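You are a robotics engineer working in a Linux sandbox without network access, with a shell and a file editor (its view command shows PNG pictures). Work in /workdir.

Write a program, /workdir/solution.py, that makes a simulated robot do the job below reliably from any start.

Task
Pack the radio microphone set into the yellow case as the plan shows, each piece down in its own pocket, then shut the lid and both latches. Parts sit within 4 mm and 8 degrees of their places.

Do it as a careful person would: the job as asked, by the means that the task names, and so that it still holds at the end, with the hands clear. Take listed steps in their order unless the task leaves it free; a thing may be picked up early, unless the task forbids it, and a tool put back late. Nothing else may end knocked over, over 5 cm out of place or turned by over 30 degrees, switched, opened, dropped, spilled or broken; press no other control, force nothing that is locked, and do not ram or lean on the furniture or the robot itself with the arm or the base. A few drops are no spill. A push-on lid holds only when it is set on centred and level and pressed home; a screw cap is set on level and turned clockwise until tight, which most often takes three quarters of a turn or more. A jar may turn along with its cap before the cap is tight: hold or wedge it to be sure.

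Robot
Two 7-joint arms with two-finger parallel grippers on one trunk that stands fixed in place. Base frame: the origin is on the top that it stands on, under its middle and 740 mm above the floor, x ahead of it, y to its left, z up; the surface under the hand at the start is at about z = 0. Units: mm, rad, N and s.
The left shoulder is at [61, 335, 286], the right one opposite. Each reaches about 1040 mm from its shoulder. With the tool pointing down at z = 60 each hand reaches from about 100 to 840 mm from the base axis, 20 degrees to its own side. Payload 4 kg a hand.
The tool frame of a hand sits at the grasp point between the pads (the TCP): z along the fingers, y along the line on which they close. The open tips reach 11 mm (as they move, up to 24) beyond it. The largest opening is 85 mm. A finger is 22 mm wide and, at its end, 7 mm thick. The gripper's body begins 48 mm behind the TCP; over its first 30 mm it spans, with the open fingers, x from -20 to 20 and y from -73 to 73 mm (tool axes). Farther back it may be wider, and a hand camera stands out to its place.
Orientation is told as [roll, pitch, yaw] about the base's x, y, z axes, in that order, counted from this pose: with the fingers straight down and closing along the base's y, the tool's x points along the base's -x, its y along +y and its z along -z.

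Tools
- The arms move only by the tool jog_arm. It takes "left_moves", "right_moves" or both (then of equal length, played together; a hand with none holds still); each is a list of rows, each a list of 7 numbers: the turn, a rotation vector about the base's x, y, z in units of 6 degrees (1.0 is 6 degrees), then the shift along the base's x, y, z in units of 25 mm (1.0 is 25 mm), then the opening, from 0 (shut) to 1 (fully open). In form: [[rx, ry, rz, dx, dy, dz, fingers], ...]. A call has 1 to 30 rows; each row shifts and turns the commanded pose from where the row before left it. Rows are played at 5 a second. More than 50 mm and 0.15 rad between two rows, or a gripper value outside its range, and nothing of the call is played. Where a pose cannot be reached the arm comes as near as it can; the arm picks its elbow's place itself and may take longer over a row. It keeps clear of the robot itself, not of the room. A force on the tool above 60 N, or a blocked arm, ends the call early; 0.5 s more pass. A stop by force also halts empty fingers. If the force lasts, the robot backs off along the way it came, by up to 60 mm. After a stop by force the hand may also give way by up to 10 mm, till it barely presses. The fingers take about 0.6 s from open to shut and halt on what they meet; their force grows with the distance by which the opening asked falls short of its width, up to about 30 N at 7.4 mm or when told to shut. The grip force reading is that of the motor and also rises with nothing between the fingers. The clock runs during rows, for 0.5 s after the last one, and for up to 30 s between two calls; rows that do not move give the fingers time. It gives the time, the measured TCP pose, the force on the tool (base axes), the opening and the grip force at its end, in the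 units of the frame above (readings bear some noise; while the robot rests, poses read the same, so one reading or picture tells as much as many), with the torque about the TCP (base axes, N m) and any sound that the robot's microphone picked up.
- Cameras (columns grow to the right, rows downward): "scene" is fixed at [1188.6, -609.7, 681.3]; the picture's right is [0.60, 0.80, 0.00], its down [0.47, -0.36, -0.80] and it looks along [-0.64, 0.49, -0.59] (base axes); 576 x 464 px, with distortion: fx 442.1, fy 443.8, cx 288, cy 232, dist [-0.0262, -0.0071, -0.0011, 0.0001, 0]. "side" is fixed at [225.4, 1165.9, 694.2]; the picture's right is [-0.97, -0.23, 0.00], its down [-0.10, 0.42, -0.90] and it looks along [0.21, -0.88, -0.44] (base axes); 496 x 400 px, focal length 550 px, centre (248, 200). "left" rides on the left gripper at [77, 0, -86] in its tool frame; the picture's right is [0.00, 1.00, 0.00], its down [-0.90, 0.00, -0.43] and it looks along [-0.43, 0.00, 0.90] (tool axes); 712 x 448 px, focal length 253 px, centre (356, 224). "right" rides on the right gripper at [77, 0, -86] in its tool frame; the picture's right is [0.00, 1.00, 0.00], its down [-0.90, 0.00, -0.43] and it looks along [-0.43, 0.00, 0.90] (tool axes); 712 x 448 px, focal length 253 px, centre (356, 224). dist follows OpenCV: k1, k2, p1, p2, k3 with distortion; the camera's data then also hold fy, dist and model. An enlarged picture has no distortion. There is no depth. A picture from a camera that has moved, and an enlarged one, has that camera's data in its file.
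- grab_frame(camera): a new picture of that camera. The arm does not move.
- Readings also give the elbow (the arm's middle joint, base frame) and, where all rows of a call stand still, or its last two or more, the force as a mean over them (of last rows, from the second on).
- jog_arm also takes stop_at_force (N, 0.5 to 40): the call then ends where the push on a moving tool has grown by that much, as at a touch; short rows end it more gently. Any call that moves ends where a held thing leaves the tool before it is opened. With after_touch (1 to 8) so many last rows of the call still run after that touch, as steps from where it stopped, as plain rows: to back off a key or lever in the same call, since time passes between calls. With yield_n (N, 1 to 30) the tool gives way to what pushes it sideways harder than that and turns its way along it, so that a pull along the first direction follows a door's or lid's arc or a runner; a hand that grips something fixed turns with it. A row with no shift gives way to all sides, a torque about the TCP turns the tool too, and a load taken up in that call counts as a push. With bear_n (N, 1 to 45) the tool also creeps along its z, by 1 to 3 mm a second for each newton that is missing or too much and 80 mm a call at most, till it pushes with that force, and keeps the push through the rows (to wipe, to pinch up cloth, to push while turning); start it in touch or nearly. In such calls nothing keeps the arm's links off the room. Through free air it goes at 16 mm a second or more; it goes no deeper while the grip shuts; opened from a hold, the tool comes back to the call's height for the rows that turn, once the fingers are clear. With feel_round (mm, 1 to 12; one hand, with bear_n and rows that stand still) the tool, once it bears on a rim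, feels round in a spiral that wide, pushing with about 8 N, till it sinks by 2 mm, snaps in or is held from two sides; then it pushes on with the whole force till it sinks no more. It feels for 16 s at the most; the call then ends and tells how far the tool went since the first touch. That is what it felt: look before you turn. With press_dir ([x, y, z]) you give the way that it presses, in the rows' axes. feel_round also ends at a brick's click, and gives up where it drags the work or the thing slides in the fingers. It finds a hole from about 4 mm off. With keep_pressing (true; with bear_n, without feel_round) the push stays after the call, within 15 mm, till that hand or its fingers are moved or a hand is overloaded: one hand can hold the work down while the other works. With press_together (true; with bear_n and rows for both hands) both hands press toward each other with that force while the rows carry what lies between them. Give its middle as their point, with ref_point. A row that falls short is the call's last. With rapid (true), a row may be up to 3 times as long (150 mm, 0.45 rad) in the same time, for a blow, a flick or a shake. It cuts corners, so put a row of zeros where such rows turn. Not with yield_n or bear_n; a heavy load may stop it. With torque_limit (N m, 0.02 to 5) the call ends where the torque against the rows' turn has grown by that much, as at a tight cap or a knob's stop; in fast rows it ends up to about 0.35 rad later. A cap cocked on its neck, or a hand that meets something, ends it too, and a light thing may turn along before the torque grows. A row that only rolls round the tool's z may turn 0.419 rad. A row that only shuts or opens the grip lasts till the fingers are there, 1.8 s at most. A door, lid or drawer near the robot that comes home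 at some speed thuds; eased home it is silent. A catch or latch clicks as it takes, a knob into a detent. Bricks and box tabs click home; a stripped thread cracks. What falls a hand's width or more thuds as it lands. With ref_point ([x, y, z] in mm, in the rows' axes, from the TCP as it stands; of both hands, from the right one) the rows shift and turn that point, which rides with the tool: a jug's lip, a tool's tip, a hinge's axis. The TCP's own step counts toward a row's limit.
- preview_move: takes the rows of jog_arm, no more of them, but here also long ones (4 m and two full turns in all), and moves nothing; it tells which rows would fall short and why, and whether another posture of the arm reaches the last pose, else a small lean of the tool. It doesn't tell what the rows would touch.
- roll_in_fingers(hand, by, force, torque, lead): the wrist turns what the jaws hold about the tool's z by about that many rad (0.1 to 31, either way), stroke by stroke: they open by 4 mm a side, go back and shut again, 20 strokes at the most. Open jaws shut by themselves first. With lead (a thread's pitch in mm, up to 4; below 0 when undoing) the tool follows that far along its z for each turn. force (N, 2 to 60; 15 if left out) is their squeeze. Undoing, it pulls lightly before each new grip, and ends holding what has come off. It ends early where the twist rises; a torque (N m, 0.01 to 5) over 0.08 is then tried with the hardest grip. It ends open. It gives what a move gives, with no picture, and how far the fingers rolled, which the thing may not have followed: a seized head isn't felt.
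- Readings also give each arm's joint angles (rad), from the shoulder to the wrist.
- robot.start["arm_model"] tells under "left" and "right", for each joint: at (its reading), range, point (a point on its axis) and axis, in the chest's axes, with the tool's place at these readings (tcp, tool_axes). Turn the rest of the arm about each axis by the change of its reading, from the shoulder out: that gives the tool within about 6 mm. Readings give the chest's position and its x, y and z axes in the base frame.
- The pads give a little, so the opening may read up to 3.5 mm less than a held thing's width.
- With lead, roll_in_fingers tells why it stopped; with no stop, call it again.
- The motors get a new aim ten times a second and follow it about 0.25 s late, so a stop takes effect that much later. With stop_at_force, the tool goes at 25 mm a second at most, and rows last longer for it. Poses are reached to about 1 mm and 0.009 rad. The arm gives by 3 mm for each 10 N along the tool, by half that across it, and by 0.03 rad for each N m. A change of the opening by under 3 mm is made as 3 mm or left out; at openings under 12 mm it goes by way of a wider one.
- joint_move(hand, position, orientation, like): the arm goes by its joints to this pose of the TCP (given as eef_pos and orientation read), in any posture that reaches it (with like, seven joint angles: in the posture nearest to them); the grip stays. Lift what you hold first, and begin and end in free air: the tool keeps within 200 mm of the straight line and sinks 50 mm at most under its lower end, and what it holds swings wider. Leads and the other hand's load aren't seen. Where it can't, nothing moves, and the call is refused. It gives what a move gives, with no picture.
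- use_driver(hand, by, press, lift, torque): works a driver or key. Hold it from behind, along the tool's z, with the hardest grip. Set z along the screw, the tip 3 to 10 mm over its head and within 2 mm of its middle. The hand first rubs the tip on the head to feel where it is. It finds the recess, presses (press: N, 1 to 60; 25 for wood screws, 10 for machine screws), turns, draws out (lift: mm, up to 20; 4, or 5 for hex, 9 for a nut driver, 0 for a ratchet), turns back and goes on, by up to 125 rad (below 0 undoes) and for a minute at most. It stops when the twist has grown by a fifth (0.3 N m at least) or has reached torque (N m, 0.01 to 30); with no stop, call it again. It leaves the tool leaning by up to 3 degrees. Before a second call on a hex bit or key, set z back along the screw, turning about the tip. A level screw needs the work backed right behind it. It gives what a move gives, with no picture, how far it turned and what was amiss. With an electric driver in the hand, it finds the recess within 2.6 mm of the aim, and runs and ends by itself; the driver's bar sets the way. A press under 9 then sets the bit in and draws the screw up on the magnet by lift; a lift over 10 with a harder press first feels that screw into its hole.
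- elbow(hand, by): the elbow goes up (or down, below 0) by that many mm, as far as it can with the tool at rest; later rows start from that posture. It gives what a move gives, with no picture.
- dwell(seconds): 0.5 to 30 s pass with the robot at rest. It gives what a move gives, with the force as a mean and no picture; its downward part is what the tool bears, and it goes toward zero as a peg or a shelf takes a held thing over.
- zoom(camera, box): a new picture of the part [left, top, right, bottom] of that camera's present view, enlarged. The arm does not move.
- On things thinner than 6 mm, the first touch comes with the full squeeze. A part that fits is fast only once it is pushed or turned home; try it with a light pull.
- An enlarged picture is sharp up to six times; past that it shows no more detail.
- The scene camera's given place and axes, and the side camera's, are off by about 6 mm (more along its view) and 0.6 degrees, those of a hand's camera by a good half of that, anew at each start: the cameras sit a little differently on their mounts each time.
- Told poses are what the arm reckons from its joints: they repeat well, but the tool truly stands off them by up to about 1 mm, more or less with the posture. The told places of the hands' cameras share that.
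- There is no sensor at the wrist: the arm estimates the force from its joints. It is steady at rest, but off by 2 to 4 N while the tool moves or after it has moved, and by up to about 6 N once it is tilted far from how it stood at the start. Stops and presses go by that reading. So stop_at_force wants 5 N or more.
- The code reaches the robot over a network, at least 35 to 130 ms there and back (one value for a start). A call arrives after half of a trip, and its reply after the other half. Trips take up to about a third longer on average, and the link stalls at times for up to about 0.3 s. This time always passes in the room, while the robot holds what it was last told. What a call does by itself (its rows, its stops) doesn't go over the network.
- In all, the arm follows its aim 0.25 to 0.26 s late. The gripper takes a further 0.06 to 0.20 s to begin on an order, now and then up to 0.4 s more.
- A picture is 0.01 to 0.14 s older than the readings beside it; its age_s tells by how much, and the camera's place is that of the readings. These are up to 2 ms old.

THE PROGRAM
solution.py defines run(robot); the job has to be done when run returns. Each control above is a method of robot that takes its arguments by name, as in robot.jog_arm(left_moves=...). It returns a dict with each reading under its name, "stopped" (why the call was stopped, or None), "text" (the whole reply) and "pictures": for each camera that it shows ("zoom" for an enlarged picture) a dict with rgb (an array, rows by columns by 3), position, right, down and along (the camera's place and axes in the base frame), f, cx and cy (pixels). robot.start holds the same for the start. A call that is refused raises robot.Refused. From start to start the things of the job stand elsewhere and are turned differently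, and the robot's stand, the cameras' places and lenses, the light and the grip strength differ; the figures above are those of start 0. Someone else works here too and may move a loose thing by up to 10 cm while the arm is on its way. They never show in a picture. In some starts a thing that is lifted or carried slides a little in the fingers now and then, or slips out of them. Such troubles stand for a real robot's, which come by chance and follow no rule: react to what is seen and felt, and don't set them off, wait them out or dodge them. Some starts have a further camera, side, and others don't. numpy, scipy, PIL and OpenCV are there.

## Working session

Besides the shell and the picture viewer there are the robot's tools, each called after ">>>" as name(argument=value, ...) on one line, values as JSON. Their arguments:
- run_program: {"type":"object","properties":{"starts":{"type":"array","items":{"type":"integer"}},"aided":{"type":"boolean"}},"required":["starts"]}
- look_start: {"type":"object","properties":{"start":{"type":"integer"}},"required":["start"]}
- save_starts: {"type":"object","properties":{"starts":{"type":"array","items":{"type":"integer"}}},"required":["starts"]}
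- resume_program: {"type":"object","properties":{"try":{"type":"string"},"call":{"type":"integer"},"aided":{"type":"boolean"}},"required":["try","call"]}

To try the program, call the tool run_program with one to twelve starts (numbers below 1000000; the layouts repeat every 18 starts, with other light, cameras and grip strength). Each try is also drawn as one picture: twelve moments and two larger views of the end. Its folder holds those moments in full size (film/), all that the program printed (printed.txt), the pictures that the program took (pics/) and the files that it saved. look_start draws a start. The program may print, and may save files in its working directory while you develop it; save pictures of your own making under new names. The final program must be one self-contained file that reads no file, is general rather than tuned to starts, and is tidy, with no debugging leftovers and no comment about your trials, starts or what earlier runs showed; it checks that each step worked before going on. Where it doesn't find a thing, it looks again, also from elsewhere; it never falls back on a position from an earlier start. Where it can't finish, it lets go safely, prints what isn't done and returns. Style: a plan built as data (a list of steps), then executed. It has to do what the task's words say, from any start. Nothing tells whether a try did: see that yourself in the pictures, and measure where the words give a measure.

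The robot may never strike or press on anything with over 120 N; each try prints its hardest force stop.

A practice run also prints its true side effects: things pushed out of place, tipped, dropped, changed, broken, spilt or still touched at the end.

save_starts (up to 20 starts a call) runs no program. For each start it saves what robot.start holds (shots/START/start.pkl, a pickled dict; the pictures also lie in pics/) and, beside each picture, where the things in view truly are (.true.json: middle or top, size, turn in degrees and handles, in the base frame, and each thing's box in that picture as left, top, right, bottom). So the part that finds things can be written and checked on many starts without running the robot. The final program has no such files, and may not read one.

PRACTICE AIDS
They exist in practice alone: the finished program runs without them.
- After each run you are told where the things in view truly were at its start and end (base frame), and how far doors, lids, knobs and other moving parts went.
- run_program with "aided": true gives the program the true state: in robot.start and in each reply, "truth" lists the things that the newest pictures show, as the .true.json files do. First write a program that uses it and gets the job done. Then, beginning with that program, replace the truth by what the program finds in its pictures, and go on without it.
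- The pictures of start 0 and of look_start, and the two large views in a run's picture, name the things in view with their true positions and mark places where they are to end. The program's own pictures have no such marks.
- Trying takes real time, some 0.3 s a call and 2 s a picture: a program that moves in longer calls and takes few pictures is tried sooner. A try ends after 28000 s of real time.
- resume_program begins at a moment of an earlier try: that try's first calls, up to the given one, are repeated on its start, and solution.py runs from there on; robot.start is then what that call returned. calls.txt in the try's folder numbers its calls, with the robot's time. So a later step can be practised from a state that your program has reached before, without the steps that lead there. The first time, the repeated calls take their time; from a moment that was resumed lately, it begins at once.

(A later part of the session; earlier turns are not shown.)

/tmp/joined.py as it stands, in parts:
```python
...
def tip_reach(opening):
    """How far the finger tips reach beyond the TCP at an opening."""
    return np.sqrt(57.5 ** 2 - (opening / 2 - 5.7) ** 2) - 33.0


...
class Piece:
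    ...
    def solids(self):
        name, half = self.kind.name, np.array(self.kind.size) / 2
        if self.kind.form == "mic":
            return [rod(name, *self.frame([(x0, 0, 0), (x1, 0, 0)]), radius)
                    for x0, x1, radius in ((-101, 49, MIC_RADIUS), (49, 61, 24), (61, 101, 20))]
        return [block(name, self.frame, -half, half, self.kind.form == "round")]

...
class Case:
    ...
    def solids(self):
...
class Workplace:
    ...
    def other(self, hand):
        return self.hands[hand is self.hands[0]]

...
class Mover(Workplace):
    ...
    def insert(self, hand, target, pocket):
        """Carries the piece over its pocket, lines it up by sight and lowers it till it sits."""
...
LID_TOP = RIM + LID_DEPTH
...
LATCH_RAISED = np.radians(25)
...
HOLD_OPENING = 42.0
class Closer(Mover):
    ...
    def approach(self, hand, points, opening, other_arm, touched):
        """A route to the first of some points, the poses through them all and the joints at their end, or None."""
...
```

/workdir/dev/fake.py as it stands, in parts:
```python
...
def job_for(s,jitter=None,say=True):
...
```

```bash
cd /workdir; cat src/e_pictures.py src/f_outlines.py
```

```text
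# ---------------------------------------------------------------- pictures and edge fitting

HUES = {"red": (1, 13), "orange": (27, 9), "gold": (42, 12), "yellow": (51, 9), "green": (130, 32), "blue": (219, 20)}
STRONG_EDGE = {"light": 0.22, "tint": 0.3}      # the step across an edge that counts in full


class Picture:
    """A picture with its camera; a hand's picture also knows where the fingers hide the view."""

    def __init__(self, shot, mount=None, tool=None, opening=None):
        self.rgb = shot["rgb"]
        self.told = Frame(shot["position"], np.c_[shot["right"], shot["down"], shot["along"]])
        self.mount, self.tool, self.opening = mount or Frame(), tool, opening
        self.focal = np.array([shot["f"], shot.get("fy") or shot["f"]], float)
        self.centre = np.array([shot["cx"], shot["cy"]], float) - 0.5
        self.distortion = shot.get("dist")
        self.size = np.array(self.rgb.shape[1::-1])
        self.cache = {}

    @property
    def camera(self):
        return self.told @ self.mount

    def pixels(self, seen):
        """Pixel positions of points in the camera's frame."""
        flat = np.clip(seen[..., :2] / np.maximum(seen[..., 2:], 1e-3), -20, 20)
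        if self.distortion is not None:
            square = np.minimum((flat ** 2).sum(-1, keepdims=True), 2)
            flat = flat * (1 + self.distortion[0] * square + self.distortion[1] * square ** 2)
        return flat * self.focal + self.centre

    def project(self, points):
        return self.pixels(self.camera.local(points))

    def on_level(self, pixels, height):
        """Where the rays through pixels meet a level plane."""
        camera = self.camera
        rays = np.c_[(np.atleast_2d(pixels) - self.centre) / self.focal, np.ones(len(np.atleast_2d(pixels)))] @ camera.axes.T
        return camera.origin + rays * (height - camera.origin[2]) / np.minimum(rays[:, 2:], -1e-3)

    def scale(self, point):
        """Pixels for each millimetre at a point."""
        return self.focal[0] / max(self.camera.local(point)[2], 20)

    def open_view(self):
        """1 where the picture shows the room, 0 at its border and where the hand is in the way."""
        if "open" not in self.cache:
            mask = np.zeros(self.rgb.shape[:2], np.uint8)
            mask[2:-2, 2:-2] = 1
            if self.tool is not None:
                spheres = hand_spheres(self.opening)
                seen = self.camera.local(self.tool(spheres[:, :3]))
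                ring = np.array([(np.cos(a), np.sin(a), 0) for a in np.arange(10) * np.pi / 5])
                for centre, radius in zip(seen, spheres[:, 3] + 2.2):
                    if centre[2] > radius + 5:
                        edge = centre + radius * ring @ rod("", (0, 0, 0), centre, 1).frame.axes.T
                        cv2.fillConvexPoly(mask, np.round(self.pixels(edge)).astype(np.int32), 0)
            self.cache["open"] = mask.astype(np.float32)
        return self.cache["open"]

    def colours(self):
        """The picture from 0 to 1, with the cast of the light taken out."""
        if "colours" not in self.cache:
            rgb = cv2.GaussianBlur(self.rgb.astype(np.float32) / 255, (0, 0), 0.7)
            some = rgb[::4, ::4].reshape(-1, 3)
            some = some[(some.max(1) > 0.18) & (some.max(1) < 0.97)]
            cast = np.ones(3, np.float32)
            for greyness in (0.6, 0.78):
                grey = some[(some / cast).min(1) > greyness * (some / cast).max(1)]
                if len(grey) > 300:
                    cast = np.median(grey / grey.mean(1, keepdims=True), axis=0)
            self.cache["colours"] = rgb / cast
        return self.cache["colours"]

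    def channel(self, name):
        """The log of the brightness ("light"), or how strongly each pixel has one of HUES (0 to 1)."""
        if name not in self.cache:
            rgb = self.colours()
            if name == "light":
                self.cache[name] = np.log(rgb.mean(2) + 0.05)
            else:
                if "hsv" not in self.cache:
                    self.cache["hsv"] = cv2.split(cv2.cvtColor(rgb, cv2.COLOR_RGB2HSV))
                hue, saturation, value = self.cache["hsv"]
                middle, spread = HUES[name]
                vivid = np.clip((saturation * value / (value + 0.04) - 0.12) / 0.45, 0, 1)
                self.cache[name] = vivid * np.exp(-0.5 * (((hue - middle + 180) % 360 - 180) / spread) ** 4)
        return self.cache[name]

    def slopes(self, name, blur):
        """A channel's gradient, scaled so that a strong edge gives 1 at any blur."""
        key = (name, round(blur, 1))
        if key not in self.cache:
            smooth = cv2.GaussianBlur(self.channel(name), (0, 0), blur)
            gain = np.float32(2.5 * np.hypot(blur, 1.1) / STRONG_EDGE.get(name, STRONG_EDGE["tint"]))
            self.cache[key] = np.dstack(np.gradient(smooth)[::-1]) * gain
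        return self.cache[key]


def sample(image, pixels):
    """An image's values at pixel positions of any shape; 0 outside."""
    flat = pixels.reshape(-1, 2).astype(np.float32)
    padded = np.resize(flat, (len(flat) // 256 + 1, 256, 2))
    values = cv2.remap(image, padded, None, cv2.INTER_LINEAR).reshape(-1, *image.shape[2:])
    return values[:len(flat)].reshape(*pixels.shape[:-1], *image.shape[2:])


# Points on an edge of a thing, the edge's direction, a direction to its outer side, the channel that shows it,
# and whether that channel is higher inside (1), lower inside (-1) or either (0).
Edge = namedtuple("Edge", "points along outward channel sense")
# A thing in a picture: edges(eye) lists its edges as seen from a point in its frame, and place(change) is its
# frame in the camera's after a change of the fitted values.
Sight = namedtuple("Sight", "picture edges place blockers")
Fit = namedtuple("Fit", "change support count")


def traced(picture, edges, frame, blockers):
    """Those points of edges that are in view, with their pixels and outward normals; frame is in the camera's."""
    for edge in edges:
        seen = frame(edge.points)
        pixels = picture.pixels(seen)
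        normals = unit(picture.pixels(frame(edge.points + edge.along)) - pixels)[:, ::-1] * (1, -1)
        normals *= np.sign(((picture.pixels(frame(edge.points + edge.outward)) - pixels) * normals).sum(1, keepdims=True))
        shown = (seen[:, 2] > 15) & (sample(picture.open_view(), pixels) > 0.99)
        if blockers is not None and shown.any():
            shown[shown] = ~blockers.hide(picture.camera.origin, picture.camera(seen[shown]))
        if shown.any():
            yield edge, edge.points[shown], pixels[shown], normals[shown]


def response(picture, edge, pixels, normals, blur):
    """How well the picture shows an edge at these pixels."""
    fall = -(sample(picture.slopes(edge.channel, blur), pixels) * normals).sum(-1)
    return fall * edge.sense if edge.sense else np.abs(fall)


def search(picture, edges, frames, reach, step, blockers=None):
    """(score, frame) for the level shift of each frame that best lays a thing's edges on the picture's."""
    offsets = np.arange(-reach, reach + 1e-6, step)
    shifts = np.array([(x, y, 0) for x in offsets for y in offsets])
    camera, found = picture.camera, []
    blur = np.clip(0.5 * step * picture.scale(frames[0].origin), 1, 8)
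    for frame in frames:
        total, count = np.zeros(len(shifts)), 0
        local = camera.inverse() @ frame
        for edge, points, _, normals in traced(picture, edges(frame.local(camera.origin)), local, blockers):
            pixels = picture.pixels(local(points) + (shifts @ camera.axes)[:, None])
            total += np.tanh(np.maximum(response(picture, edge, pixels, normals, blur), 0)).sum(1)
            count += len(points)
        best = np.argmax(total)
        found.append((total[best] / (count + 8), frame.shifted(shifts[best])))
    return sorted(found, key=lambda pair: -pair[0])


def locate(pictures, marks, around, reach, swing=np.pi, step=8.0):
    """(score, frame) of the level placement around a frame at which the pictures best show (hues, points, weight) marks."""
    margin = int(max(np.linalg.norm(points[:, :2], axis=1).max() for _, points, _ in marks) / step) + 1
    count = int(reach / step)
    axis = step * np.arange(-count - margin, count + margin + 1)
    x, y = np.meshgrid(axis + around.origin[0], axis + around.origin[1], indexing="ij")
    yaws = around.yaw + np.arange(-swing, swing, 0.05)
    side = 2 * count + 1
    scores = np.zeros((len(yaws), side, side), np.float32)
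    for hues, points, weight in marks:
        layers = [np.dstack([cv2.GaussianBlur(sum(map(p.channel, hues)), (0, 0), 1), np.ones_like(p.open_view())]) * p.open_view()[..., None]
                  for p in pictures]
        for height in np.unique(points[:, 2]):
            level = np.dstack([x, y, np.full_like(x, height)])
            total = sum(sample(layer, picture.project(level)) for picture, layer in zip(pictures, layers))
            plan = total[..., 0] / np.maximum(total[..., 1], 1) * weight / len(points)
            for score, yaw in zip(scores, yaws):
                for i, j, _ in np.round(points[points[:, 2] == height] @ turn(yaw=yaw).T / step).astype(int) + margin:
                    score += plan[i:i + side, j:j + side]
    k, i, j = np.unravel_index(np.argmax(scores), scores.shape)
    return scores[k, i, j], Frame.flat(x[i + margin, 0], y[0, j + margin], yaws[k])


def edge_offsets(picture, edge, pixels, normals, reach):
    """How far along its normal each point finds its edge, and how clearly."""
    steps = np.arange(-reach - 1.5, reach + 1.51, 0.5)
    line = pixels[:, None] + steps[:, None] * normals[:, None]
    sideways = 1.5 * normals[:, None, ::-1] * (1, -1)
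    strength = sum(response(picture, edge, line + side * sideways, normals[:, None], 0.7) for side in (-1, 0, 1)) / 3
    peaks = (strength >= np.roll(strength, 1, 1)) & (strength > np.roll(strength, -1, 1)) & (np.abs(steps) <= reach)
    merit = np.where(peaks, np.sqrt(np.maximum(strength, 0)) * np.exp(-0.5 * (steps / reach) ** 2), 0)
    best, rows = np.argmax(merit, axis=1), np.arange(len(pixels))
    clear = np.where(merit[rows, best] > 0, np.clip(strength[rows, best], 0, 1), 0)
    colours = sum(sample(picture.colours(), line + side * sideways) for side in (-1, 0, 1))
    strength = np.linalg.norm(np.gradient(colours, axis=1), axis=2)
    best = np.clip(np.argmax(strength * (np.abs(steps - steps[best, None]) <= 2), axis=1), 1, len(steps) - 2)
    before, peak, after = (strength[rows, best + i] for i in (-1, 0, 1))
    between_steps = np.clip(0.5 * (after - before) / np.maximum(2 * peak - before - after, 1e-6), -1, 1)
    return steps[best] + 0.5 * between_steps, clear


def fit(sights, spread, reaches=(3.0, 2.0, 1.2, 1.0)):
    """The change, with the given prior spread, that lays edges on their pictures; reaches are in mm."""
    spread = np.array(spread, float)
    change, support, count = np.zeros(len(spread)), 0.0, 0
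    for reach in reaches:
        slopes, offsets, weights, tolerances = [], [], [], []
        for picture, edges, place, blockers in sights:
            frame = place(change)
            nudged = [place(change + 1e-3 * step) for step in np.diag(spread)]
            for edge, points, pixels, normals in traced(picture, edges(frame.inverse().origin), frame, blockers):
                scale = picture.focal[0] / np.median(frame(points)[:, 2])
                width = max(reach * scale, 2.5)
                offset, clear = edge_offsets(picture, edge, pixels, normals, width)
                slopes.append(np.array([((picture.pixels(other(points)) - pixels) * normals).sum(1) * 1e3 for other in nudged]).T)
                offsets.append(offset)
                weights.append(np.where(clear > 0.2, clear, 0))
                tolerances.append(np.full(len(points), max(0.3 * width, 0.9)))
        if not slopes:
            return Fit(change, 0.0, 0)
        slopes, offsets, weights, tolerances = map(np.concatenate, (slopes, offsets, weights, tolerances))
        trust = min(1.0, 40 * len(sights) / len(offsets))
        step = np.zeros(len(spread))
        for _ in range(6):
            left = (offsets - slopes @ step) / tolerances
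            weighted = slopes * (trust * weights / tolerances ** 2 / (1 + left ** 2) ** 1.5)[:, None]
            step = np.linalg.solve(weighted.T @ slopes + np.eye(len(spread)), weighted.T @ offsets - change / spread)
        change = change + step * spread
        count = len(offsets)
        support = np.mean((weights > 0) & (np.abs(offsets - slopes @ step) < 2 * tolerances))
    return Fit(change, support, count)


def nudge(change):
    """A small motion from three shifts and a rotation vector."""
    return Frame(change[:3], spin(change[3:]))


def refine(picture, edges, frame, spread, blockers=None, **options):
    """A thing's frame fitted to one picture, and the fit; spread is about its own axes (shifts, then turns)."""
    local = picture.camera.inverse() @ frame
    found = fit([Sight(picture, edges, lambda change: local @ nudge(change), blockers)], np.maximum(spread, 1e-6), **options)
    return frame @ nudge(found.change), found
# ---------------------------------------------------------------- how the things look

def loop_edge(corners, channel, sense, spacing=3.0, trim=1.2):
    """Points along a closed convex loop, clear of the corners of its longer sides."""
    corners = np.array(corners, float)
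    points, along = [], []
    for a, b in zip(corners, np.roll(corners, -1, axis=0)):
        length = np.linalg.norm(b - a)
        if length > 1:
            count = max(int((length - 2 * trim) / spacing), 1)
            points.append(a + np.outer(trim + (np.arange(count) + 0.5) / count * (length - 2 * trim), (b - a) / length))
            along.append(np.tile((b - a) / length, (count, 1)))
    points = np.concatenate(points)
    return Edge(points, np.concatenate(along), unit(points - corners.mean(0)), channel, sense)


def only(edge, keep, **changes):
    return edge._replace(points=edge.points[keep], along=edge.along[keep], outward=edge.outward[keep], **changes)


def silhouette(vertices, eye, channel, sense, spacing=3.0):
    """The outline of a convex body."""
    seen = rod("", eye, vertices.mean(0), 1).frame.axes.T @ (vertices - eye).T
    hull = cv2.convexHull((1000 * seen[:2] / np.maximum(seen[2], 1)).T.astype(np.float32).copy(), returnPoints=False)
    return loop_edge(vertices[hull.ravel()], channel, sense, spacing)


def bevelled(half, bevel):
    return np.array([np.multiply(signs, half - bevel * (np.arange(3) != axis))
                     for signs in itertools.product((-1, 1), repeat=3) for axis in range(3)])


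def lathed(profile):
    """Vertices of a body of revolution from (z, radius) pairs."""
    return np.concatenate([circle(0, 0, z, radius) for z, radius in profile])


WINDSHIELD_SHAPE = lathed([(-30, 18.9), (-27, 21), (11, 21), (21.8, 18), (28.3, 10.6), (30, 0.5)])
TIN_SHAPE = lathed([(-26, 20.5), (18, 21), (26, 21)])
MIC_BODY = lathed([(-82.3, MIC_RADIUS), (49, MIC_RADIUS)])[:, [2, 0, 1]]
MIC_TAIL = lathed([(-101, MIC_RADIUS), (-82.3, MIC_RADIUS)])[:, [2, 0, 1]]
MIC_HEAD = lathed([(61, 20), (84, 20), (93.5, 17), (99.5, 10), (101, 0.5)])[:, [2, 0, 1]]
MIC_RING = np.concatenate([circle(0, 0, x, 24, 6) for x in (49, 61)])[:, [2, 0, 1]]


def mic_edges(kind, eye):
    body = silhouette(MIC_BODY, eye, kind.tint, 1)
    clear = ~Solids([rod("", (49, 0, 0), (61, 0, 0), 21)]).hide(eye, body.points, spare=0.5)
    edges = [only(body, clear & (np.abs(body.along[:, 0]) > 0.9))]
    for x, side in ((-82.3, -1), (49, 1)):
        rim = loop_edge(circle(0, 0, x, MIC_RADIUS)[:, [2, 0, 1]], kind.tint, 1)
        facing = (unit(eye - rim.points) * rim.outward).sum(1) > 0.25
        if side < 0 or eye[0] < 47:
            edges.append(only(rim._replace(outward=np.tile([side, 0.0, 0.0], (len(rim.points), 1))), facing))
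    if eye[0] > 51:
        ring = loop_edge(MIC_RING[:6], kind.tint, -1, spacing=2.0)
        reach = (ring.points - eye) * ((ring.points[:, 2:] - 12) / (eye[2] - ring.points[:, 2:])) + ring.points
        edges.append(only(ring, (ring.points[:, 2] > 12) & (np.abs(reach[:, 1]) < 9)))
    ring, tail, head = (silhouette(shape, eye, "light", sense, 2.0) for shape, sense in ((MIC_RING, -1), (MIC_TAIL, -1), (MIC_HEAD, 0)))
    return edges + [only(ring, np.abs(ring.points[:, 1]) > 19), only(tail, tail.points[:, 0] < -85), only(head, head.points[:, 0] > 86)]


def piece_edges(kind):
    """A function that lists a piece's edges as seen from a point in its frame."""
    half = np.array(kind.size) / 2

    def edges(eye):
        if kind.form == "mic":
            return mic_edges(kind, eye)
        if kind is WINDSHIELD:
            return [silhouette(WINDSHIELD_SHAPE, eye, kind.tint, 1)]
        if kind is TIN:
            body = silhouette(TIN_SHAPE, eye, kind.tint, 1)
            out = [only(body, body.points[:, 2] < 14), loop_edge(circle(0, 0, half[2], 21), "light", 0)]
        elif kind.tint == "pale":
            out = [silhouette(bevelled(half, kind.bevel), eye, "light", 0)]
        else:
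            out = [silhouette(bevelled(half, kind.bevel), eye, kind.tint, 1)]
        if unit(eye - half * UP)[2] > 0.3:
            if kind.label:
                label = oblong(0, 0, half[2] + 0.2, *kind.label)
                out.append(loop_edge(label, *((kind.tint, -1) if kind.tint in HUES and kind is not TIN else ("light", 1))))
            if kind is RECEIVER:
                out += [loop_edge(circle(x, 0, half[2] + 0.5, 6, 14), "gold", 1) for x in (-54, 54)]
        return out

    return edges


def pocket_rims(pocket):
    """The upper edge of a pocket, in the case frame."""
    kind, frame = pocket.kinds[0], Frame.flat(pocket.x, pocket.y, pocket.yaw, FOAM_TOP)
    if kind.form == "round":
        return [loop_edge(frame(circle(0, 0, 0, kind.size[0] / 2 + 1.5, 32)), "light", 0)]
    if kind.form == "box":
        return [loop_edge(frame(oblong(0, 0, 0, kind.size[0] + 3, kind.size[1] + 3)), "light", 0, 4.0, 2.5)]
    rims = [loop_edge(frame(oblong(x, 0, 0, length, width)), "light", 0, 5.0, 2.5) for x, length, width in ((-27, 152, 33), (76, 54, 51))]
    return [only(rim, np.abs(frame.local(rim.points)[:, 0] - 49) > 1) for rim in rims]


def joined(edges):
    return Edge(*(np.concatenate([edge[i] for edge in edges]) for i in range(3)), edges[0].channel, edges[0].sense)


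def steepness(edge, eye):
    """Above 0 where the inner face of a wall that hangs from an edge shows."""
    inward = np.cross(edge.along, UP)
    inward *= -np.sign((inward * edge.outward).sum(1, keepdims=True))
    return ((eye - edge.points) * inward).sum(1) / np.maximum(eye[2] - edge.points[:, 2], 1)


def open_case_edges(empty):
    """A function that lists the edges of the open case's tray with these pockets empty."""
    rims = joined([rim for pocket in empty for rim in pocket_rims(pocket)]) if empty else None
    foot = loop_edge(oblong(0, 0, FOAM_TOP, 314.6, 234.8), "yellow", -1, 5.0, 6)
    crown = loop_edge(oblong(0, 0, RIM - 1, 317, 236.5), "yellow", -1, 5.0, 6)

    def edges(eye):
        out = [only(foot, steepness(foot, eye) > 0.03), only(crown, steepness(crown, eye) < -0.03)]
        if rims:
            slope = steepness(rims, eye)
            out += [only(rims, slope > 0.12, sense=-1), only(rims, slope < -0.02, sense=1)]
        return out

    return edges


def shut_case_edges(eye):
    """The outline of the shut case, but for its front and back, where latches, tab and hinges stand out."""
    outline = silhouette(bevelled(np.array([165, 125, 55.0]), 3.0) + 55 * UP, eye, "yellow", 1, 6.0)
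    x, y, _ = np.abs(outline.points.T)
    return [only(outline, (y < 115) | (x > 135) | (outline.points[:, 2] > 100) & (x > 40))]


def case_marks():
    """The open case: a yellow rim on tray and lid, and none inside them or round the tray."""
    def ring(length, width, z):
        return loop_edge(oblong(0, 0, z, length, width), None, 0, 30.0).points

    lid = lid_frame(LID_OPEN)
    crest = lid([(x, -250, z) for x in np.linspace(-150, 150, 7) for z in (6, 40)])
    return [(["yellow"], ring(323, 243, RIM), 1.0), (["yellow"], crest.round(), 0.3),
            (["yellow"], ring(275, 195, RIM), -0.7), (["yellow"], ring(375, 295, 0), -0.3)]


def patch(pocket):
    """Points on the plan's drawing of a piece, clear of its print."""
    length, width = (120, 26) if pocket.kinds[0].form == "mic" else np.multiply(pocket.kinds[0].size[:2], 0.85)
    points = [(x * length / 2 - 22 * (pocket.kinds[0].form == "mic"), y * 0.8 * width / 2, 0) for x in (-0.7, 0, 0.7) for y in (-1, 1)]
    return on_sheet(Frame.flat(pocket.x, pocket.y, pocket.yaw)(points))


def board_marks():
    """The plan: coloured patches on a dark ground."""
    def patches(tint):
        return np.concatenate([patch(pocket) for pocket in POCKETS if pocket.kinds[0].tint in tint]).round()

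    ground = on_sheet([(x, y, 0) for x in np.linspace(-135, 135, 7) for y in (-57, 0, 44)]).round()
    return [(["red", "blue"], patches(("red", "blue")), 0.5), (["orange"], patches(("orange",)), 0.3),
            (["green"], patches(("green",)), 0.2), (list(HUES), ground, -0.5)]


def sheet_edges(_):
    """The plan's yellow frame and coloured bars."""
    return [loop_edge(on_sheet(oblong(0, 0, 0, 314, 234)), "yellow", -1, 10.0, 10),
            *(loop_edge(on_sheet(circle(pocket.x, pocket.y, 0, 21.5, 16)), "orange", 1) for pocket in POCKETS if WINDSHIELD in pocket.kinds)]
```

```bash
cd /workdir; cat src/g_finding.py; cat dev/debug.py dev/watches.py dev/build.py dev/lib.py dev/brief.sh dev/sub.py
```

```text
# ---------------------------------------------------------------- finding things in pictures

Match = namedtuple("Match", "score frame shown")
GOOD, SURE, LIKELY = 0.65, 0.5, 0.35    # scores of a match that is exact, that is believed, and that is worth a closer look
LEGIBLE = 0.45                          # the score of a print that is believed


def hints(picture, tint):
    """Points over the table at which the picture shows a patch of this tint that could be a piece."""
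    light = picture.channel("light")
    if tint == "pale":
        width = int(80 * picture.scale(picture.on_level(picture.centre, 35)[0])) | 1
        raised = cv2.morphologyEx(light, cv2.MORPH_TOPHAT, np.ones((width, width), np.uint8))
        grey = picture.colours().min(2) > 0.7 * picture.colours().max(2)
        masks = [grey & (raised > level) for level in (0.9, 0.6, 0.4, 0.27, 0.17)]
    else:
        masks = [picture.channel(tint) > 0.35]
    points = []
    for mask in masks:
        mask = cv2.morphologyEx((mask * picture.open_view()).astype(np.uint8), cv2.MORPH_CLOSE, np.ones((3, 3), np.uint8))
        count, labels, stats, centres = cv2.connectedComponentsWithStats(mask)
        for index in range(1, count):
            point = picture.on_level(centres[index], 55 if tint == "pale" else 30)[0]
            scale, (width, height, area) = picture.scale(point), stats[index, 2:]
            if area < max(130 * scale ** 2, 14, 0.2 * width * height) or max(width, height) > 220 * scale:
                continue
            if tint == "pale":
                gap = cv2.distanceTransform((labels != index).astype(np.uint8), cv2.DIST_L2, 3)
                if np.median(light[gap == 0]) - np.percentile(light[(gap > 2) & (gap < 4 + 18 * scale)], 88) < 0.1:
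                    continue
            if unit(picture.camera.origin - point)[2] > 0.45 and all(np.linalg.norm(point - other) > 14 for other in points):
                points.append(point)
    return points


def judge(picture, edges, frame, blockers):
    """How well the picture shows a thing at a frame, and what share of its edges is in view."""
    listed = edges(frame.local(picture.camera.origin))
    count = sum(len(points) for _, points, _, _ in traced(picture, listed, picture.camera.inverse() @ frame, blockers))
    return Match(search(picture, edges, [frame], 0, 1.0, blockers)[0][0], frame, count / sum(len(edge.points) for edge in listed))


def settle(picture, kind, frame, blockers, spread=(4, 4, 0, 0, 0, 0.12)):
    """A piece's frame fitted to the picture; spread is along and about the base's axes."""
    edges, camera = piece_edges(kind), picture.camera.inverse()

    def moved(change):
        return Frame(frame.origin + change[:3], spin(change[3:]) @ frame.axes)

    found = moved(fit([Sight(picture, edges, lambda change: camera @ moved(change), blockers)], np.maximum(spread, 1e-6)).change)
    return judge(picture, edges, found, blockers)


def match(picture, kind, near, reach, blockers, fallen=False):
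    """The best match for a piece of this kind that stands on the table near a point, or that lies there."""
    span = 360 if fallen or kind.form == "mic" else 180 if kind.text else 1
    yaws = np.radians(np.arange(0, span, min(12.0, 800 / kind.size[0])))
    ways = [frame for frame, turns in rests(kind) if bool(turns) == fallen and frame.axes[2, :2].sum() < 0.5]
    frames = [Frame.flat(*near[:2], yaw) @ frame for frame in ways for yaw in yaws]
    step = max(3.0, reach / 6, 2 / picture.scale(near))
    found = search(picture, piece_edges(kind), frames, reach, step, blockers)[:4 + 4 * fallen] if frames else []
    return max((settle(picture, kind, frame, blockers) for _, frame in found), key=lambda m: m.score, default=Match(0.0, None, 0.0))


def ink(image):
    """The print in a picture of a label, cropped and at a standard size, with mean 0 and norm 1."""
    rows, columns = (np.flatnonzero(np.sort(image, axis=axis).take(-2, axis=axis) > 0.45 * image.max()) for axis in (1, 0))
    if min(len(rows), len(columns)) < 4:
        return np.zeros((16, 64))
    image = cv2.resize(image[rows[0]:rows[-1] + 1, columns[0]:columns[-1] + 1], (64, 16), interpolation=cv2.INTER_AREA)
    image = cv2.GaussianBlur(image, (0, 0), 1.3)
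    return (image - image.mean()) / max(np.linalg.norm(image - image.mean()), 1e-6)


def read_label(picture, kind, frame):
    """How well a piece's print matches as the frame stands, and turned half round."""
    length, width = np.subtract(kind.label or (58, 20), 2.5)
    x, y = np.meshgrid(np.arange(-length / 2, length / 2, 0.25), np.arange(width / 2, -width / 2, -0.25))
    face = sample(picture.colours(), picture.project(frame(np.dstack([x, y, np.full_like(x, kind.size[2] / 2)])))).max(2)
    seen = ink(np.maximum(np.percentile(face, 75) - face, 0))
    sheet = Image.new("L", (400, 80))
    ImageDraw.Draw(sheet).text((10, 5), kind.text, 255, ImageFont.load_default(48), stroke_width=1)
    printed = ink(np.asarray(sheet, np.float32))
    return (seen * printed).sum(), (seen[::-1, ::-1] * printed).sum()


def top_of(picture, kind, frame):
    """The frame of a fallen piece, with its ends swapped where the print, or the lack of it, tells so."""
    if not kind.text:
        return frame
    swap = Frame(axes=turn(roll=np.pi))
    facing = frame if frame.local(picture.camera.origin)[2] > 0 else frame @ swap
    spins = np.radians(range(0, 180, 10) if kind.form == "round" else [0])
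    legible = max(max(read_label(picture, kind, facing @ Frame.flat(0, 0, angle))) for angle in spins) > LEGIBLE
    return facing if legible else facing @ swap


def see_held(picture, kind, held):
    """How a piece lies in the fingers, as a match in the tool's frame; it may have slid between the pads."""
    edges, camera = piece_edges(kind), picture.camera.inverse()
    soft = kind is WINDSHIELD
    tool = picture.tool @ Frame(axes=np.diag([1, min(picture.opening / kind.size[1], 1) if soft else 1, 1]))

    def fitted(start):
        sight = Sight(picture, edges, lambda change: camera @ tool @ nudge(change) @ start, None)
        frame = nudge(fit([sight], (3, 0.8, 2, 0.008, 0.008 if soft else 0.03, 0.008)).change) @ start
        return judge(picture, edges, tool @ frame, None)._replace(frame=frame)

    def merit(option):
        turned = Rotation.from_matrix(option.frame.axes @ held.axes.T).magnitude()
        return option.score - 0.004 * np.linalg.norm(option.frame.origin - held.origin) - (0.6 if soft else 0.2) * turned

    found = fitted(held)
    if found.score > GOOD:
        return found
    slid = [Frame((x, 0, z), turn(pitch=pitch)) @ held for pitch in np.radians(np.arange(-40, 41, 5))
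            for x in range(-15, 16, 5) for z in range(-5, 26, 5)]
    rough = [Match(search(picture, edges, [tool @ frame], 0, 4.0)[0][0], frame, 1.0) for frame in slid]
    return max([found] + [fitted(option.frame) for option in sorted(rough, key=merit)[-5:]], key=merit)


def calibrate(case, pictures):
    """The case's frame, each camera's true seat and the fit, from each hand's pictures of the empty case."""
    edges = open_case_edges(POCKETS)
    spread, sights = [8, 8, 0.03] + [3, 3, 4, 0.005, 0.005, 0.005] * len(pictures), []

    def sight(picture, mount, stray):
        def place(change):
            camera = picture.told.shifted(change[stray:stray + 3]) @ nudge(change[mount:mount + 6])
            return camera.inverse() @ case @ Frame.flat(*change[:3])
        return Sight(picture, edges, place, None)

    for index, own in enumerate(pictures):
        for picture in own:
            sights.append(sight(picture, 3 + 6 * index, len(spread)))
            spread += [0.5, 0.5, 0.5]
    found = fit(sights, spread, (10, 7, 5, 3, 2, 1.2, 1))
    mounts = [nudge(found.change[3 + 6 * index:9 + 6 * index]) for index in range(len(pictures))]
    return case @ Frame.flat(*found.change[:3]), mounts, found
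# ================= development wrapper
import pickle as _pk, time as _time, traceback as _tb, functools as _ft
_N={'radio receiver':RECEIVER,'mains adapter':ADAPTER,'lapel tin':TIN,'red belt pack':RED_PACK,'blue belt pack':BLUE_PACK,'spare cell':CELL,'windshield':WINDSHIELD,'red vocal microphone':RED_MIC,'blue vocal microphone':BLUE_MIC}
class _D: cmd={}; pics=[]; truth=[]; t=0; calls=0; job=None; stack=[]
_LOG=open('log.txt','w'); _MV=open('moves.txt','w')
def _log(*a): print(f'[{_D.calls} {_D.t:.0f}s]',*a,flush=True,file=_LOG)
class _R:
    def __init__(s,r): s.r=r; s.start=r.start; s.Refused=r.Refused; _D.truth=r.start.get('truth') or []
    def __getattr__(s,n):
        f=getattr(s.r,n)
        def g(**k):
            try: d=f(**k)
            except s.r.Refused as e: _log('REFUSED',n,e); raise
            _D.calls+=1; _D.t=d.get('time_s',_D.t)
            if d.get('truth') and n in('grab_frame','zoom'): _D.truth=d['truth']
            if d.get('stopped') and 'as much as was asked' not in d['stopped']: _log('  STOP',n,d['stopped'][:200])
            if d.get('heard'): _log('  HEARD',d['heard'])
            for sd in('left','right'):
                if sd+'_eef_pos' not in d: continue
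                rows=k.get(sd+'_moves'); m=np.array(d[sd+'_eef_pos'])
                if rows is not None and sd in _D.cmd: _D.cmd[sd]=_D.cmd[sd]+25*np.array(rows)[:,3:6].sum(0)
                if rows is not None or k.get('hand')==sd: print(_D.calls,f'{_D.t:.1f}',n,sd,len(rows or []),'pos',m,'err',(m-_D.cmd.get(sd,m)).round(1),'open',d[sd+'_opening'],'F',d[sd+'_contact_force'],{a:b for a,b in k.items() if 'moves' not in a and n=='jog_arm'},d.get('stopped'),_D.stack[-1:],file=_MV,flush=True)
                if sd not in _D.cmd or (d.get('stopped') and rows is not None) or k.get('hand')==sd: _D.cmd[sd]=m
            return d
        return g
_look=Hand.look
def _look2(self,*a,**k):
    p=_look(self,*a,**k)
    _D.pics.append(dict(jpg=cv2.imencode('.png',p.rgb)[1],position=p.told.origin,right=p.told.axes[:,0],down=p.told.axes[:,1],along=p.told.axes[:,2],f=p.focal[0],cx=p.centre[0]+.5,cy=p.centre[1]+.5,tcp=p.tool.origin,R=p.tool.axes,opening=p.opening,cam=self.side,truth=_D.truth,tag=_D.stack[-1] if _D.stack else '',call=_D.calls,mount=(self.mount.origin,self.mount.axes),state=_state()))
    p.index=len(_D.pics)-1
    return p
Hand.look=_look2
def _state():
    j=_D.job
    if not j: return None
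    s=j.scene; F=lambda f: None if f is None else (f.origin,f.axes)
    return dict(case=F(s.case and s.case.frame),lid=s.case and s.case.lid,board=F(s.board),pieces=[(p.kind.name,F(p.frame),POCKETS.index(p.pocket) if p.pocket else None,F(p.seat)) for p in s.pieces],mounts=[F(h.mount) for h in j.hands],joints=[h.joints for h in j.hands],aims=[h.aim for h in j.hands],spots=list(j.spots))
def _vs(kind,frame):
    c=[t for t in _D.truth if _N.get(t['name']) is kind]
    if not c or frame is None: return ''
    t=min(c,key=lambda t:np.linalg.norm(frame.origin-t['centre']))
    return f"err {(frame.origin-t['centre']).round(1)} {np.degrees(wrap(frame.yaw-np.radians(t['yaw']))):.1f} tilt {t.get('tilt')}"
def _case(f):
    t=[t for t in _D.truth if t['name']=='yellow case']
    return f"case {f.origin[:2].round(1)} {np.degrees(f.yaw):.2f}"+(f" err {(f.origin-t[0]['centre'])[:2].round(1)} {np.degrees(wrap(f.yaw-np.radians(t[0]['yaw']))):.1f}" if t else '')
def _watch(owner,name,show=None,quiet=False):
    get=(lambda:owner[name]) if isinstance(owner,dict) else (lambda:getattr(owner,name))
    try: f=get()
    except (KeyError,AttributeError): return
    def g(*a,**k):
        if a and isinstance(a[0],Workplace): _D.job=a[0]
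        _D.stack.append(name); t0=_time.process_time()
        try: r=f(*a,**k)
        except Setback as e:
            if not getattr(e,'told',0): _log(name,'SETBACK',e); e.told=1
            raise
        finally: _D.stack.pop()
        m=show(r,*a,**k) if show else ''
        if m is not None and not quiet: _log(name,m,f'cpu {_time.process_time()-t0:.1f}' if _time.process_time()-t0>1.5 else '')
        return r
    owner.__setitem__(name,g) if isinstance(owner,dict) else setattr(owner,name,g)
_G=globals()
exec(open('/workdir/dev/watches.py').read())
_run=run
def run(robot):
    try:
        if 'arm_model' in robot.start: _pk.dump(robot.start,open('start.pkl','wb'))
        _run(_R(robot))
    except Exception: print(_tb.format_exc())
    finally: _pk.dump(_D.pics,open('pics.pkl','wb')); _log('END cpu',round(_time.process_time()),'pics',len(_D.pics))

def _restore(robot,run,index):
    import os
    d=_pk.load(open(f'/workdir/runs/{run}/pics.pkl','rb'))[index]; st=d['state']
    p=f'/workdir/runs/{run}/start.pkl'; robot.start=_pk.load(open(p if os.path.exists(p) else f"/workdir/shots/{run.split('start')[1]}/start.pkl",'rb')); _pk.dump(robot.start,open('start.pkl','wb'))
    j=Job(robot); _D.job=j; r=robot.dwell(seconds=.5); _D.calls=d['call']+1; s=j.scene
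    s.case=Case(Frame(*st['case'])); s.case.lid=st['lid']; s.board=Frame(*st['board'])
    for n,f,pk,se in st['pieces']:
        p=Piece(next(k for k in THE_SET if k.name==n),Frame(*f)); s.pieces.append(p)
        if pk is not None: p.pocket=POCKETS[pk]; p.seat=Frame(*se)
    j.spots=[np.array(t['centre'])*(1,1,0) for t in robot.start.get('truth') or [] if t['name'] in _N] if 'spots' not in st else st['spots']
    for h,m,a in zip(j.hands,st['mounts'],st['aims']): h.mount=Frame(*m); h.aim=a; h.read(r); h.aim=h.pose; h.grip=h.opening if h.opening<84 else 85.
    return j
_watch(Workplace,'raise_hands',lambda r,s:[h.joints.round(1).tolist() for h in s.hands])
_watch(Workplace,'find_case',lambda r,s:_case(s.scene.case.frame))
_watch(Workplace,'calibrate_cameras',lambda r,s:_case(s.scene.case.frame)+str([(h.mount.origin.round(1).tolist(),np.degrees(Rotation.from_matrix(h.mount.axes).as_rotvec()).round(2).tolist()) for h in s.hands]))
_watch(_G,'calibrate',lambda r,*a:f'support {r[2].support:.2f} {r[2].count}')
_watch(Workplace,'read_plan',lambda r,s:f'{s.scene.board.origin.round()} {np.degrees(s.scene.board.yaw):.1f} '+str([(t['centre'],t['yaw']) for t in _D.truth if 'plan' in t['name']])+str(all(k is p.kinds[0] for p,k in s.wanted.items())))
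_watch(Workplace,'visit',lambda r,s,*a,**k:f'{r[0].side} {r[0].aim[:3].round()} {np.degrees(r[0].aim[4:]).round()} share {r[1].mean():.2f}')
_watch(Workplace,'survey',quiet=True)
_watch(Workplace,'notice',quiet=True)
_watch(Workplace,'identify',quiet=True)
_watch(_G,'match',lambda r,p,k,*a,**kw:f'  #{getattr(p,"index","")} {k.name} {r.score:.2f} {r.frame.origin.round() if r.frame else None} {_vs(k,r.frame)}' if _D.stack[-1]!='notice' else None)
def _inv(r,p,k,h):
    d=h.inverse()@r.frame if 0 else r.frame@h.inverse()
    return f'  #{p.index} {k.name} {r.score:.2f} shown {r.shown:.2f} moved {(r.frame.origin-h.origin).round(1)} {np.degrees(Rotation.from_matrix(d.axes).as_rotvec()).round(1)} {_vs(k,p.tool@r.frame)}'
_watch(_G,'see_held',_inv)
_watch(Mover,'choose',lambda r,*a,**k:r and f'{r[0].piece.kind.name} {r[0].hand.side} {r[1].poses[-1][:3].round()} {np.degrees(r[1].poses[-1][3:]).round()} w{r[0].grasp.width} twist {r[0].grasp.twist:.1f} tcost {r[0].target.cost} legs {len(r[1].poses)}' or 'NONE')
_watch(Mover,'take',quiet=True)
_watch(Mover,'insert',quiet=True)
_watch(Workplace,'see_case',lambda r,s,h,p,*a:f'  #{p.index} {r} {s.last_fit.support:.2f}/{s.last_fit.count} '+_case(s.scene.case.frame))
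_watch(Workplace,'hunt_case')
_watch(Mover,'sits',lambda r,s,h,p,pc:f'  #{p.index} {r} {pc.kind.name} {s.last_seen.score:.2f} shown {s.last_seen.shown:.2f} {(s.scene.case.frame@pc.seat).local(s.last_seen.frame.origin).round(1)} seat-'+_vs(pc.kind,s.scene.case.frame@pc.seat))
_watch(Workplace,'review',lambda r,s,h,p:f'  #{p.index} {r} '+str([(q.kind.name[-5:],_vs(q.kind,q.frame)[4:-7]) for q in s.loose() if np.linalg.norm(q.frame.origin[:2]-h.aim[:2])<70]))
_watch(Hand,'feel',lambda r,h,p,*a,**k:f'  short {r:.1f} {(h.pose-p)[:3].round(1)} F {h.force}')
_watch(Hand,'fingers',lambda r,h,o:f'  {o:.0f} -> {h.opening}' if o<h.opening-1.5 else None)
for _n in('swing_lid','raise_latch','press_latch','withdraw'): _watch(Closer,_n)
_watch(Job,'check_pockets')
_watch(Job,'restage',lambda r,s,p,*a,**k:f'stage {r} {p.kind.name}')
_watch(Mover,'set_down',lambda r,s,h,t:f'stage at {t.frame.origin.round()}')
_watch(Mover,'put_away',quiet=True)
_watch(Mover,'watch_load',quiet=True)
_watch(Job,'pack',quiet=True)
_watch(Closer,'see_shut_case',lambda r,s,*a:f'{s.last_fit.support:.2f} '+_case(s.scene.case.frame))
_watch(_G,'read_label',lambda r,*a:f'  {np.round(r,2)}')
import glob,sys
src='\n\n'.join(open(f).read().rstrip('\n')+'\n' for f in sorted(glob.glob('/workdir/src/*.py')))
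src=src.replace("import Rotation\n\n\n#","import Rotation\n\n#")
for extra in sys.argv[1:]: src+='\n\n'+open('/workdir/dev/'+extra+'.py').read()
compile(src,'solution.py','exec'); open('/workdir/solution.py','w').write(src); print(len(src.splitlines()),'lines')
import glob,sys,pickle,json
def load(upto='zz'):
    src=''.join(open(f).read()+'\n\n' for f in sorted(glob.glob('/workdir/src/*.py')) if f.split('/')[-1]<=upto)
    open('/tmp/joined.py','w').write(src)
    g={'__name__':'sol'}; exec(compile(src,'/tmp/joined.py','exec'),g); g['G']=g; return {k:v for k,v in g.items() if k!='__name__'}
NAMES={'radio receiver':'RECEIVER','mains adapter':'ADAPTER','lapel tin':'TIN','red belt pack':'RED_PACK','blue belt pack':'BLUE_PACK','spare cell':'CELL','windshield':'WINDSHIELD','red vocal microphone':'RED_MIC','blue vocal microphone':'BLUE_MIC'}
def truth(s):
    T={}
    for f in glob.glob(f'/workdir/shots/{s%18}/pics/*.true.json'):
        for t in json.load(open(f))['things']: T[(t['name'],tuple(t['centre']))]=t
    return list(T.values())
#!/bin/bash
# brief.sh RUN : the notable lines of a log
for d in /workdir/runs/$1*; do echo "== $d"; grep -E "SETBACK|STOP|HEARD|REFUSED|False|NONE|END|calibrate |swing|latch|withdraw|shut|hunt|DROP|stage|flip" $d/log.txt | cut -c1-${2:-170}; done
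def sub(path,*pairs):
    path='/workdir/'+path; s=open(path).read()
    for a,b in pairs:
        assert a in s,(path,a); s=s.replace(a,b)
    open(path,'w').write(s)
def cut(path,a,b,new):
    path='/workdir/'+path; s=open(path).read(); i=s.index(a); j=s.index(b,i) if b else len(s)
    open(path,'w').write(s[:i]+new+s[j:])
```

```bash
cd /workdir; nproc; free -g | head -2; cat > dev/l1.py <<'EOF'
import sys; sys.path.insert(0,'/workdir/dev')
from fake import *
for s in eval(sys.argv[1]):
    j=job_for(s); j.scene.pieces=[]; c=j.scene.case; c.lid=0; c.latches={k:LATCH_RAISED for k in c.latches}
    print('layout',s,c.frame.origin.round(),np.degrees(c.frame.yaw).round(),[h.arm.shoulder.round() for h in j.hands])
    for x in (-100.,100.):
        push=[(x,y,z) for y,z in ((-196,160),(-196,88),(-178,88),(-165,88))]
        print(' latch',x,c.frame(push[1]).round(),'alone:',[(h.side,bool(j.approach(h,push,0.,j.other(h).parked,'latch'))) for h in j.hands])
        height=LID_TOP+tip_reach(HOLD_OPENING)
        for holder in j.hands:
            pusher=j.other(holder); out=[]
            for along,back in itertools.product((-100,-50,0,50,100),(0,50,95)):
                hold=j.approach(holder,[(along,back,height+z) for z in (40,12,-8)],HOLD_OPENING,pusher.parked,'lid')
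                way=hold and j.approach(pusher,push,0.,holder.arm.solids(hold[2],HOLD_OPENING),'latch')
                out.append(f"{along},{back}:{'OK' if way else 'h' if hold else '-'}")
            print('   holder',holder.side,' '.join(out))
EOF
python dev/l1.py "[1,5,2]"
```

```text
2
               total        used        free      shared  buff/cache   available
Mem:               3           0           3           0           0           3
layout 1 [ 459. -144.    0.] 132.0 [array([ 60., 330., 286.]), array([  60., -330.,  286.])]
 latch -100.0 [672. -87.  88.] alone: [('left', False), ('right', True)]
   holder left -100,0:- -100,50:- -100,95:- -50,0:h -50,50:h -50,95:h 0,0:h 0,50:h 0,95:h 50,0:h 50,50:h 50,95:h 100,0:OK 100,50:OK 100,95:h
   holder right -100,0:h -100,50:h -100,95:h -50,0:h -50,50:h -50,95:h 0,0:h 0,50:h 0,95:h 50,0:h 50,50:h 50,95:h 100,0:h 100,50:h 100,95:h
 latch 100.0 [538.  61.  88.] alone: [('left', True), ('right', True)]
   holder left -100,0:- -100,50:- -100,95:- -50,0:h -50,50:h -50,95:h 0,0:h 0,50:h 0,95:h 50,0:h 50,50:h 50,95:h 100,0:h 100,50:h 100,95:h
   holder right -100,0:OK -100,50:OK -100,95:OK -50,0:OK -50,50:OK -50,95:OK 0,0:OK 0,50:OK 0,95:OK 50,0:h 50,50:OK 50,95:OK 100,0:h 100,50:OK 100,95:OK
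layout 5 [ 431. -134.    0.] 135.0 [array([ 60., 330., 286.]), array([  60., -330.,  286.])]
 latch -100.0 [640. -66.  88.] alone: [('left', False), ('right', True)]
   holder left -100,0:h -100,50:- -100,95:- -50,0:h -50,50:h -50,95:h 0,0:h 0,50:h 0,95:h 50,0:OK 50,50:OK 50,95:h 100,0:OK 100,50:OK 100,95:h
   holder right -100,0:h -100,50:h -100,95:h -50,0:h -50,50:h -50,95:h 0,0:h 0,50:h 0,95:h 50,0:h 50,50:h 50,95:h 100,0:h 100,50:h 100,95:h
 latch 100.0 [499.  75.  88.] alone: [('left', True), ('right', True)]
   holder left -100,0:h -100,50:- -100,95:- -50,0:h -50,50:h -50,95:h 0,0:h 0,50:h 0,95:h 50,0:h 50,50:h 50,95:h 100,0:h 100,50:h 100,95:h
   holder right -100,0:OK -100,50:OK -100,95:OK -50,0:OK -50,50:OK -50,95:OK 0,0:OK 0,50:OK 0,95:OK 50,0:h 50,50:OK 50,95:OK 100,0:h 100,50:OK 100,95:OK
layout 2 [ 426. -107.    0.] 134.0 [array([ 60., 330., 286.]), array([  60., -330.,  286.])]
 latch -100.0 [636. -43.  88.] alone: [('left', True), ('right', True)]
   holder left -100,0:h -100,50:h -100,95:h -50,0:h -50,50:h -50,95:h 0,0:h 0,50:h 0,95:h 50,0:OK 50,50:OK 50,95:h 100,0:OK 100,50:OK 100,95:OK
   holder right -100,0:h -100,50:OK -100,95:OK -50,0:h -50,50:OK -50,95:OK 0,0:OK 0,50:OK 0,95:OK 50,0:OK 50,50:OK 50,95:OK 100,0:OK 100,50:OK 100,95:OK
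 latch 100.0 [498. 101.  88.] alone: [('left', True), ('right', True)]
   holder left -100,0:h -100,50:h -100,95:h -50,0:h -50,50:h -50,95:h 0,0:h 0,50:h 0,95:h 50,0:h 50,50:h 50,95:h 100,0:h 100,50:h 100,95:h
   holder right -100,0:OK -100,50:OK -100,95:OK -50,0:OK -50,50:OK -50,95:OK 0,0:OK 0,50:OK 0,95:OK 50,0:h 50,50:OK 50,95:OK 100,0:h 100,50:OK 100,95:OK
```

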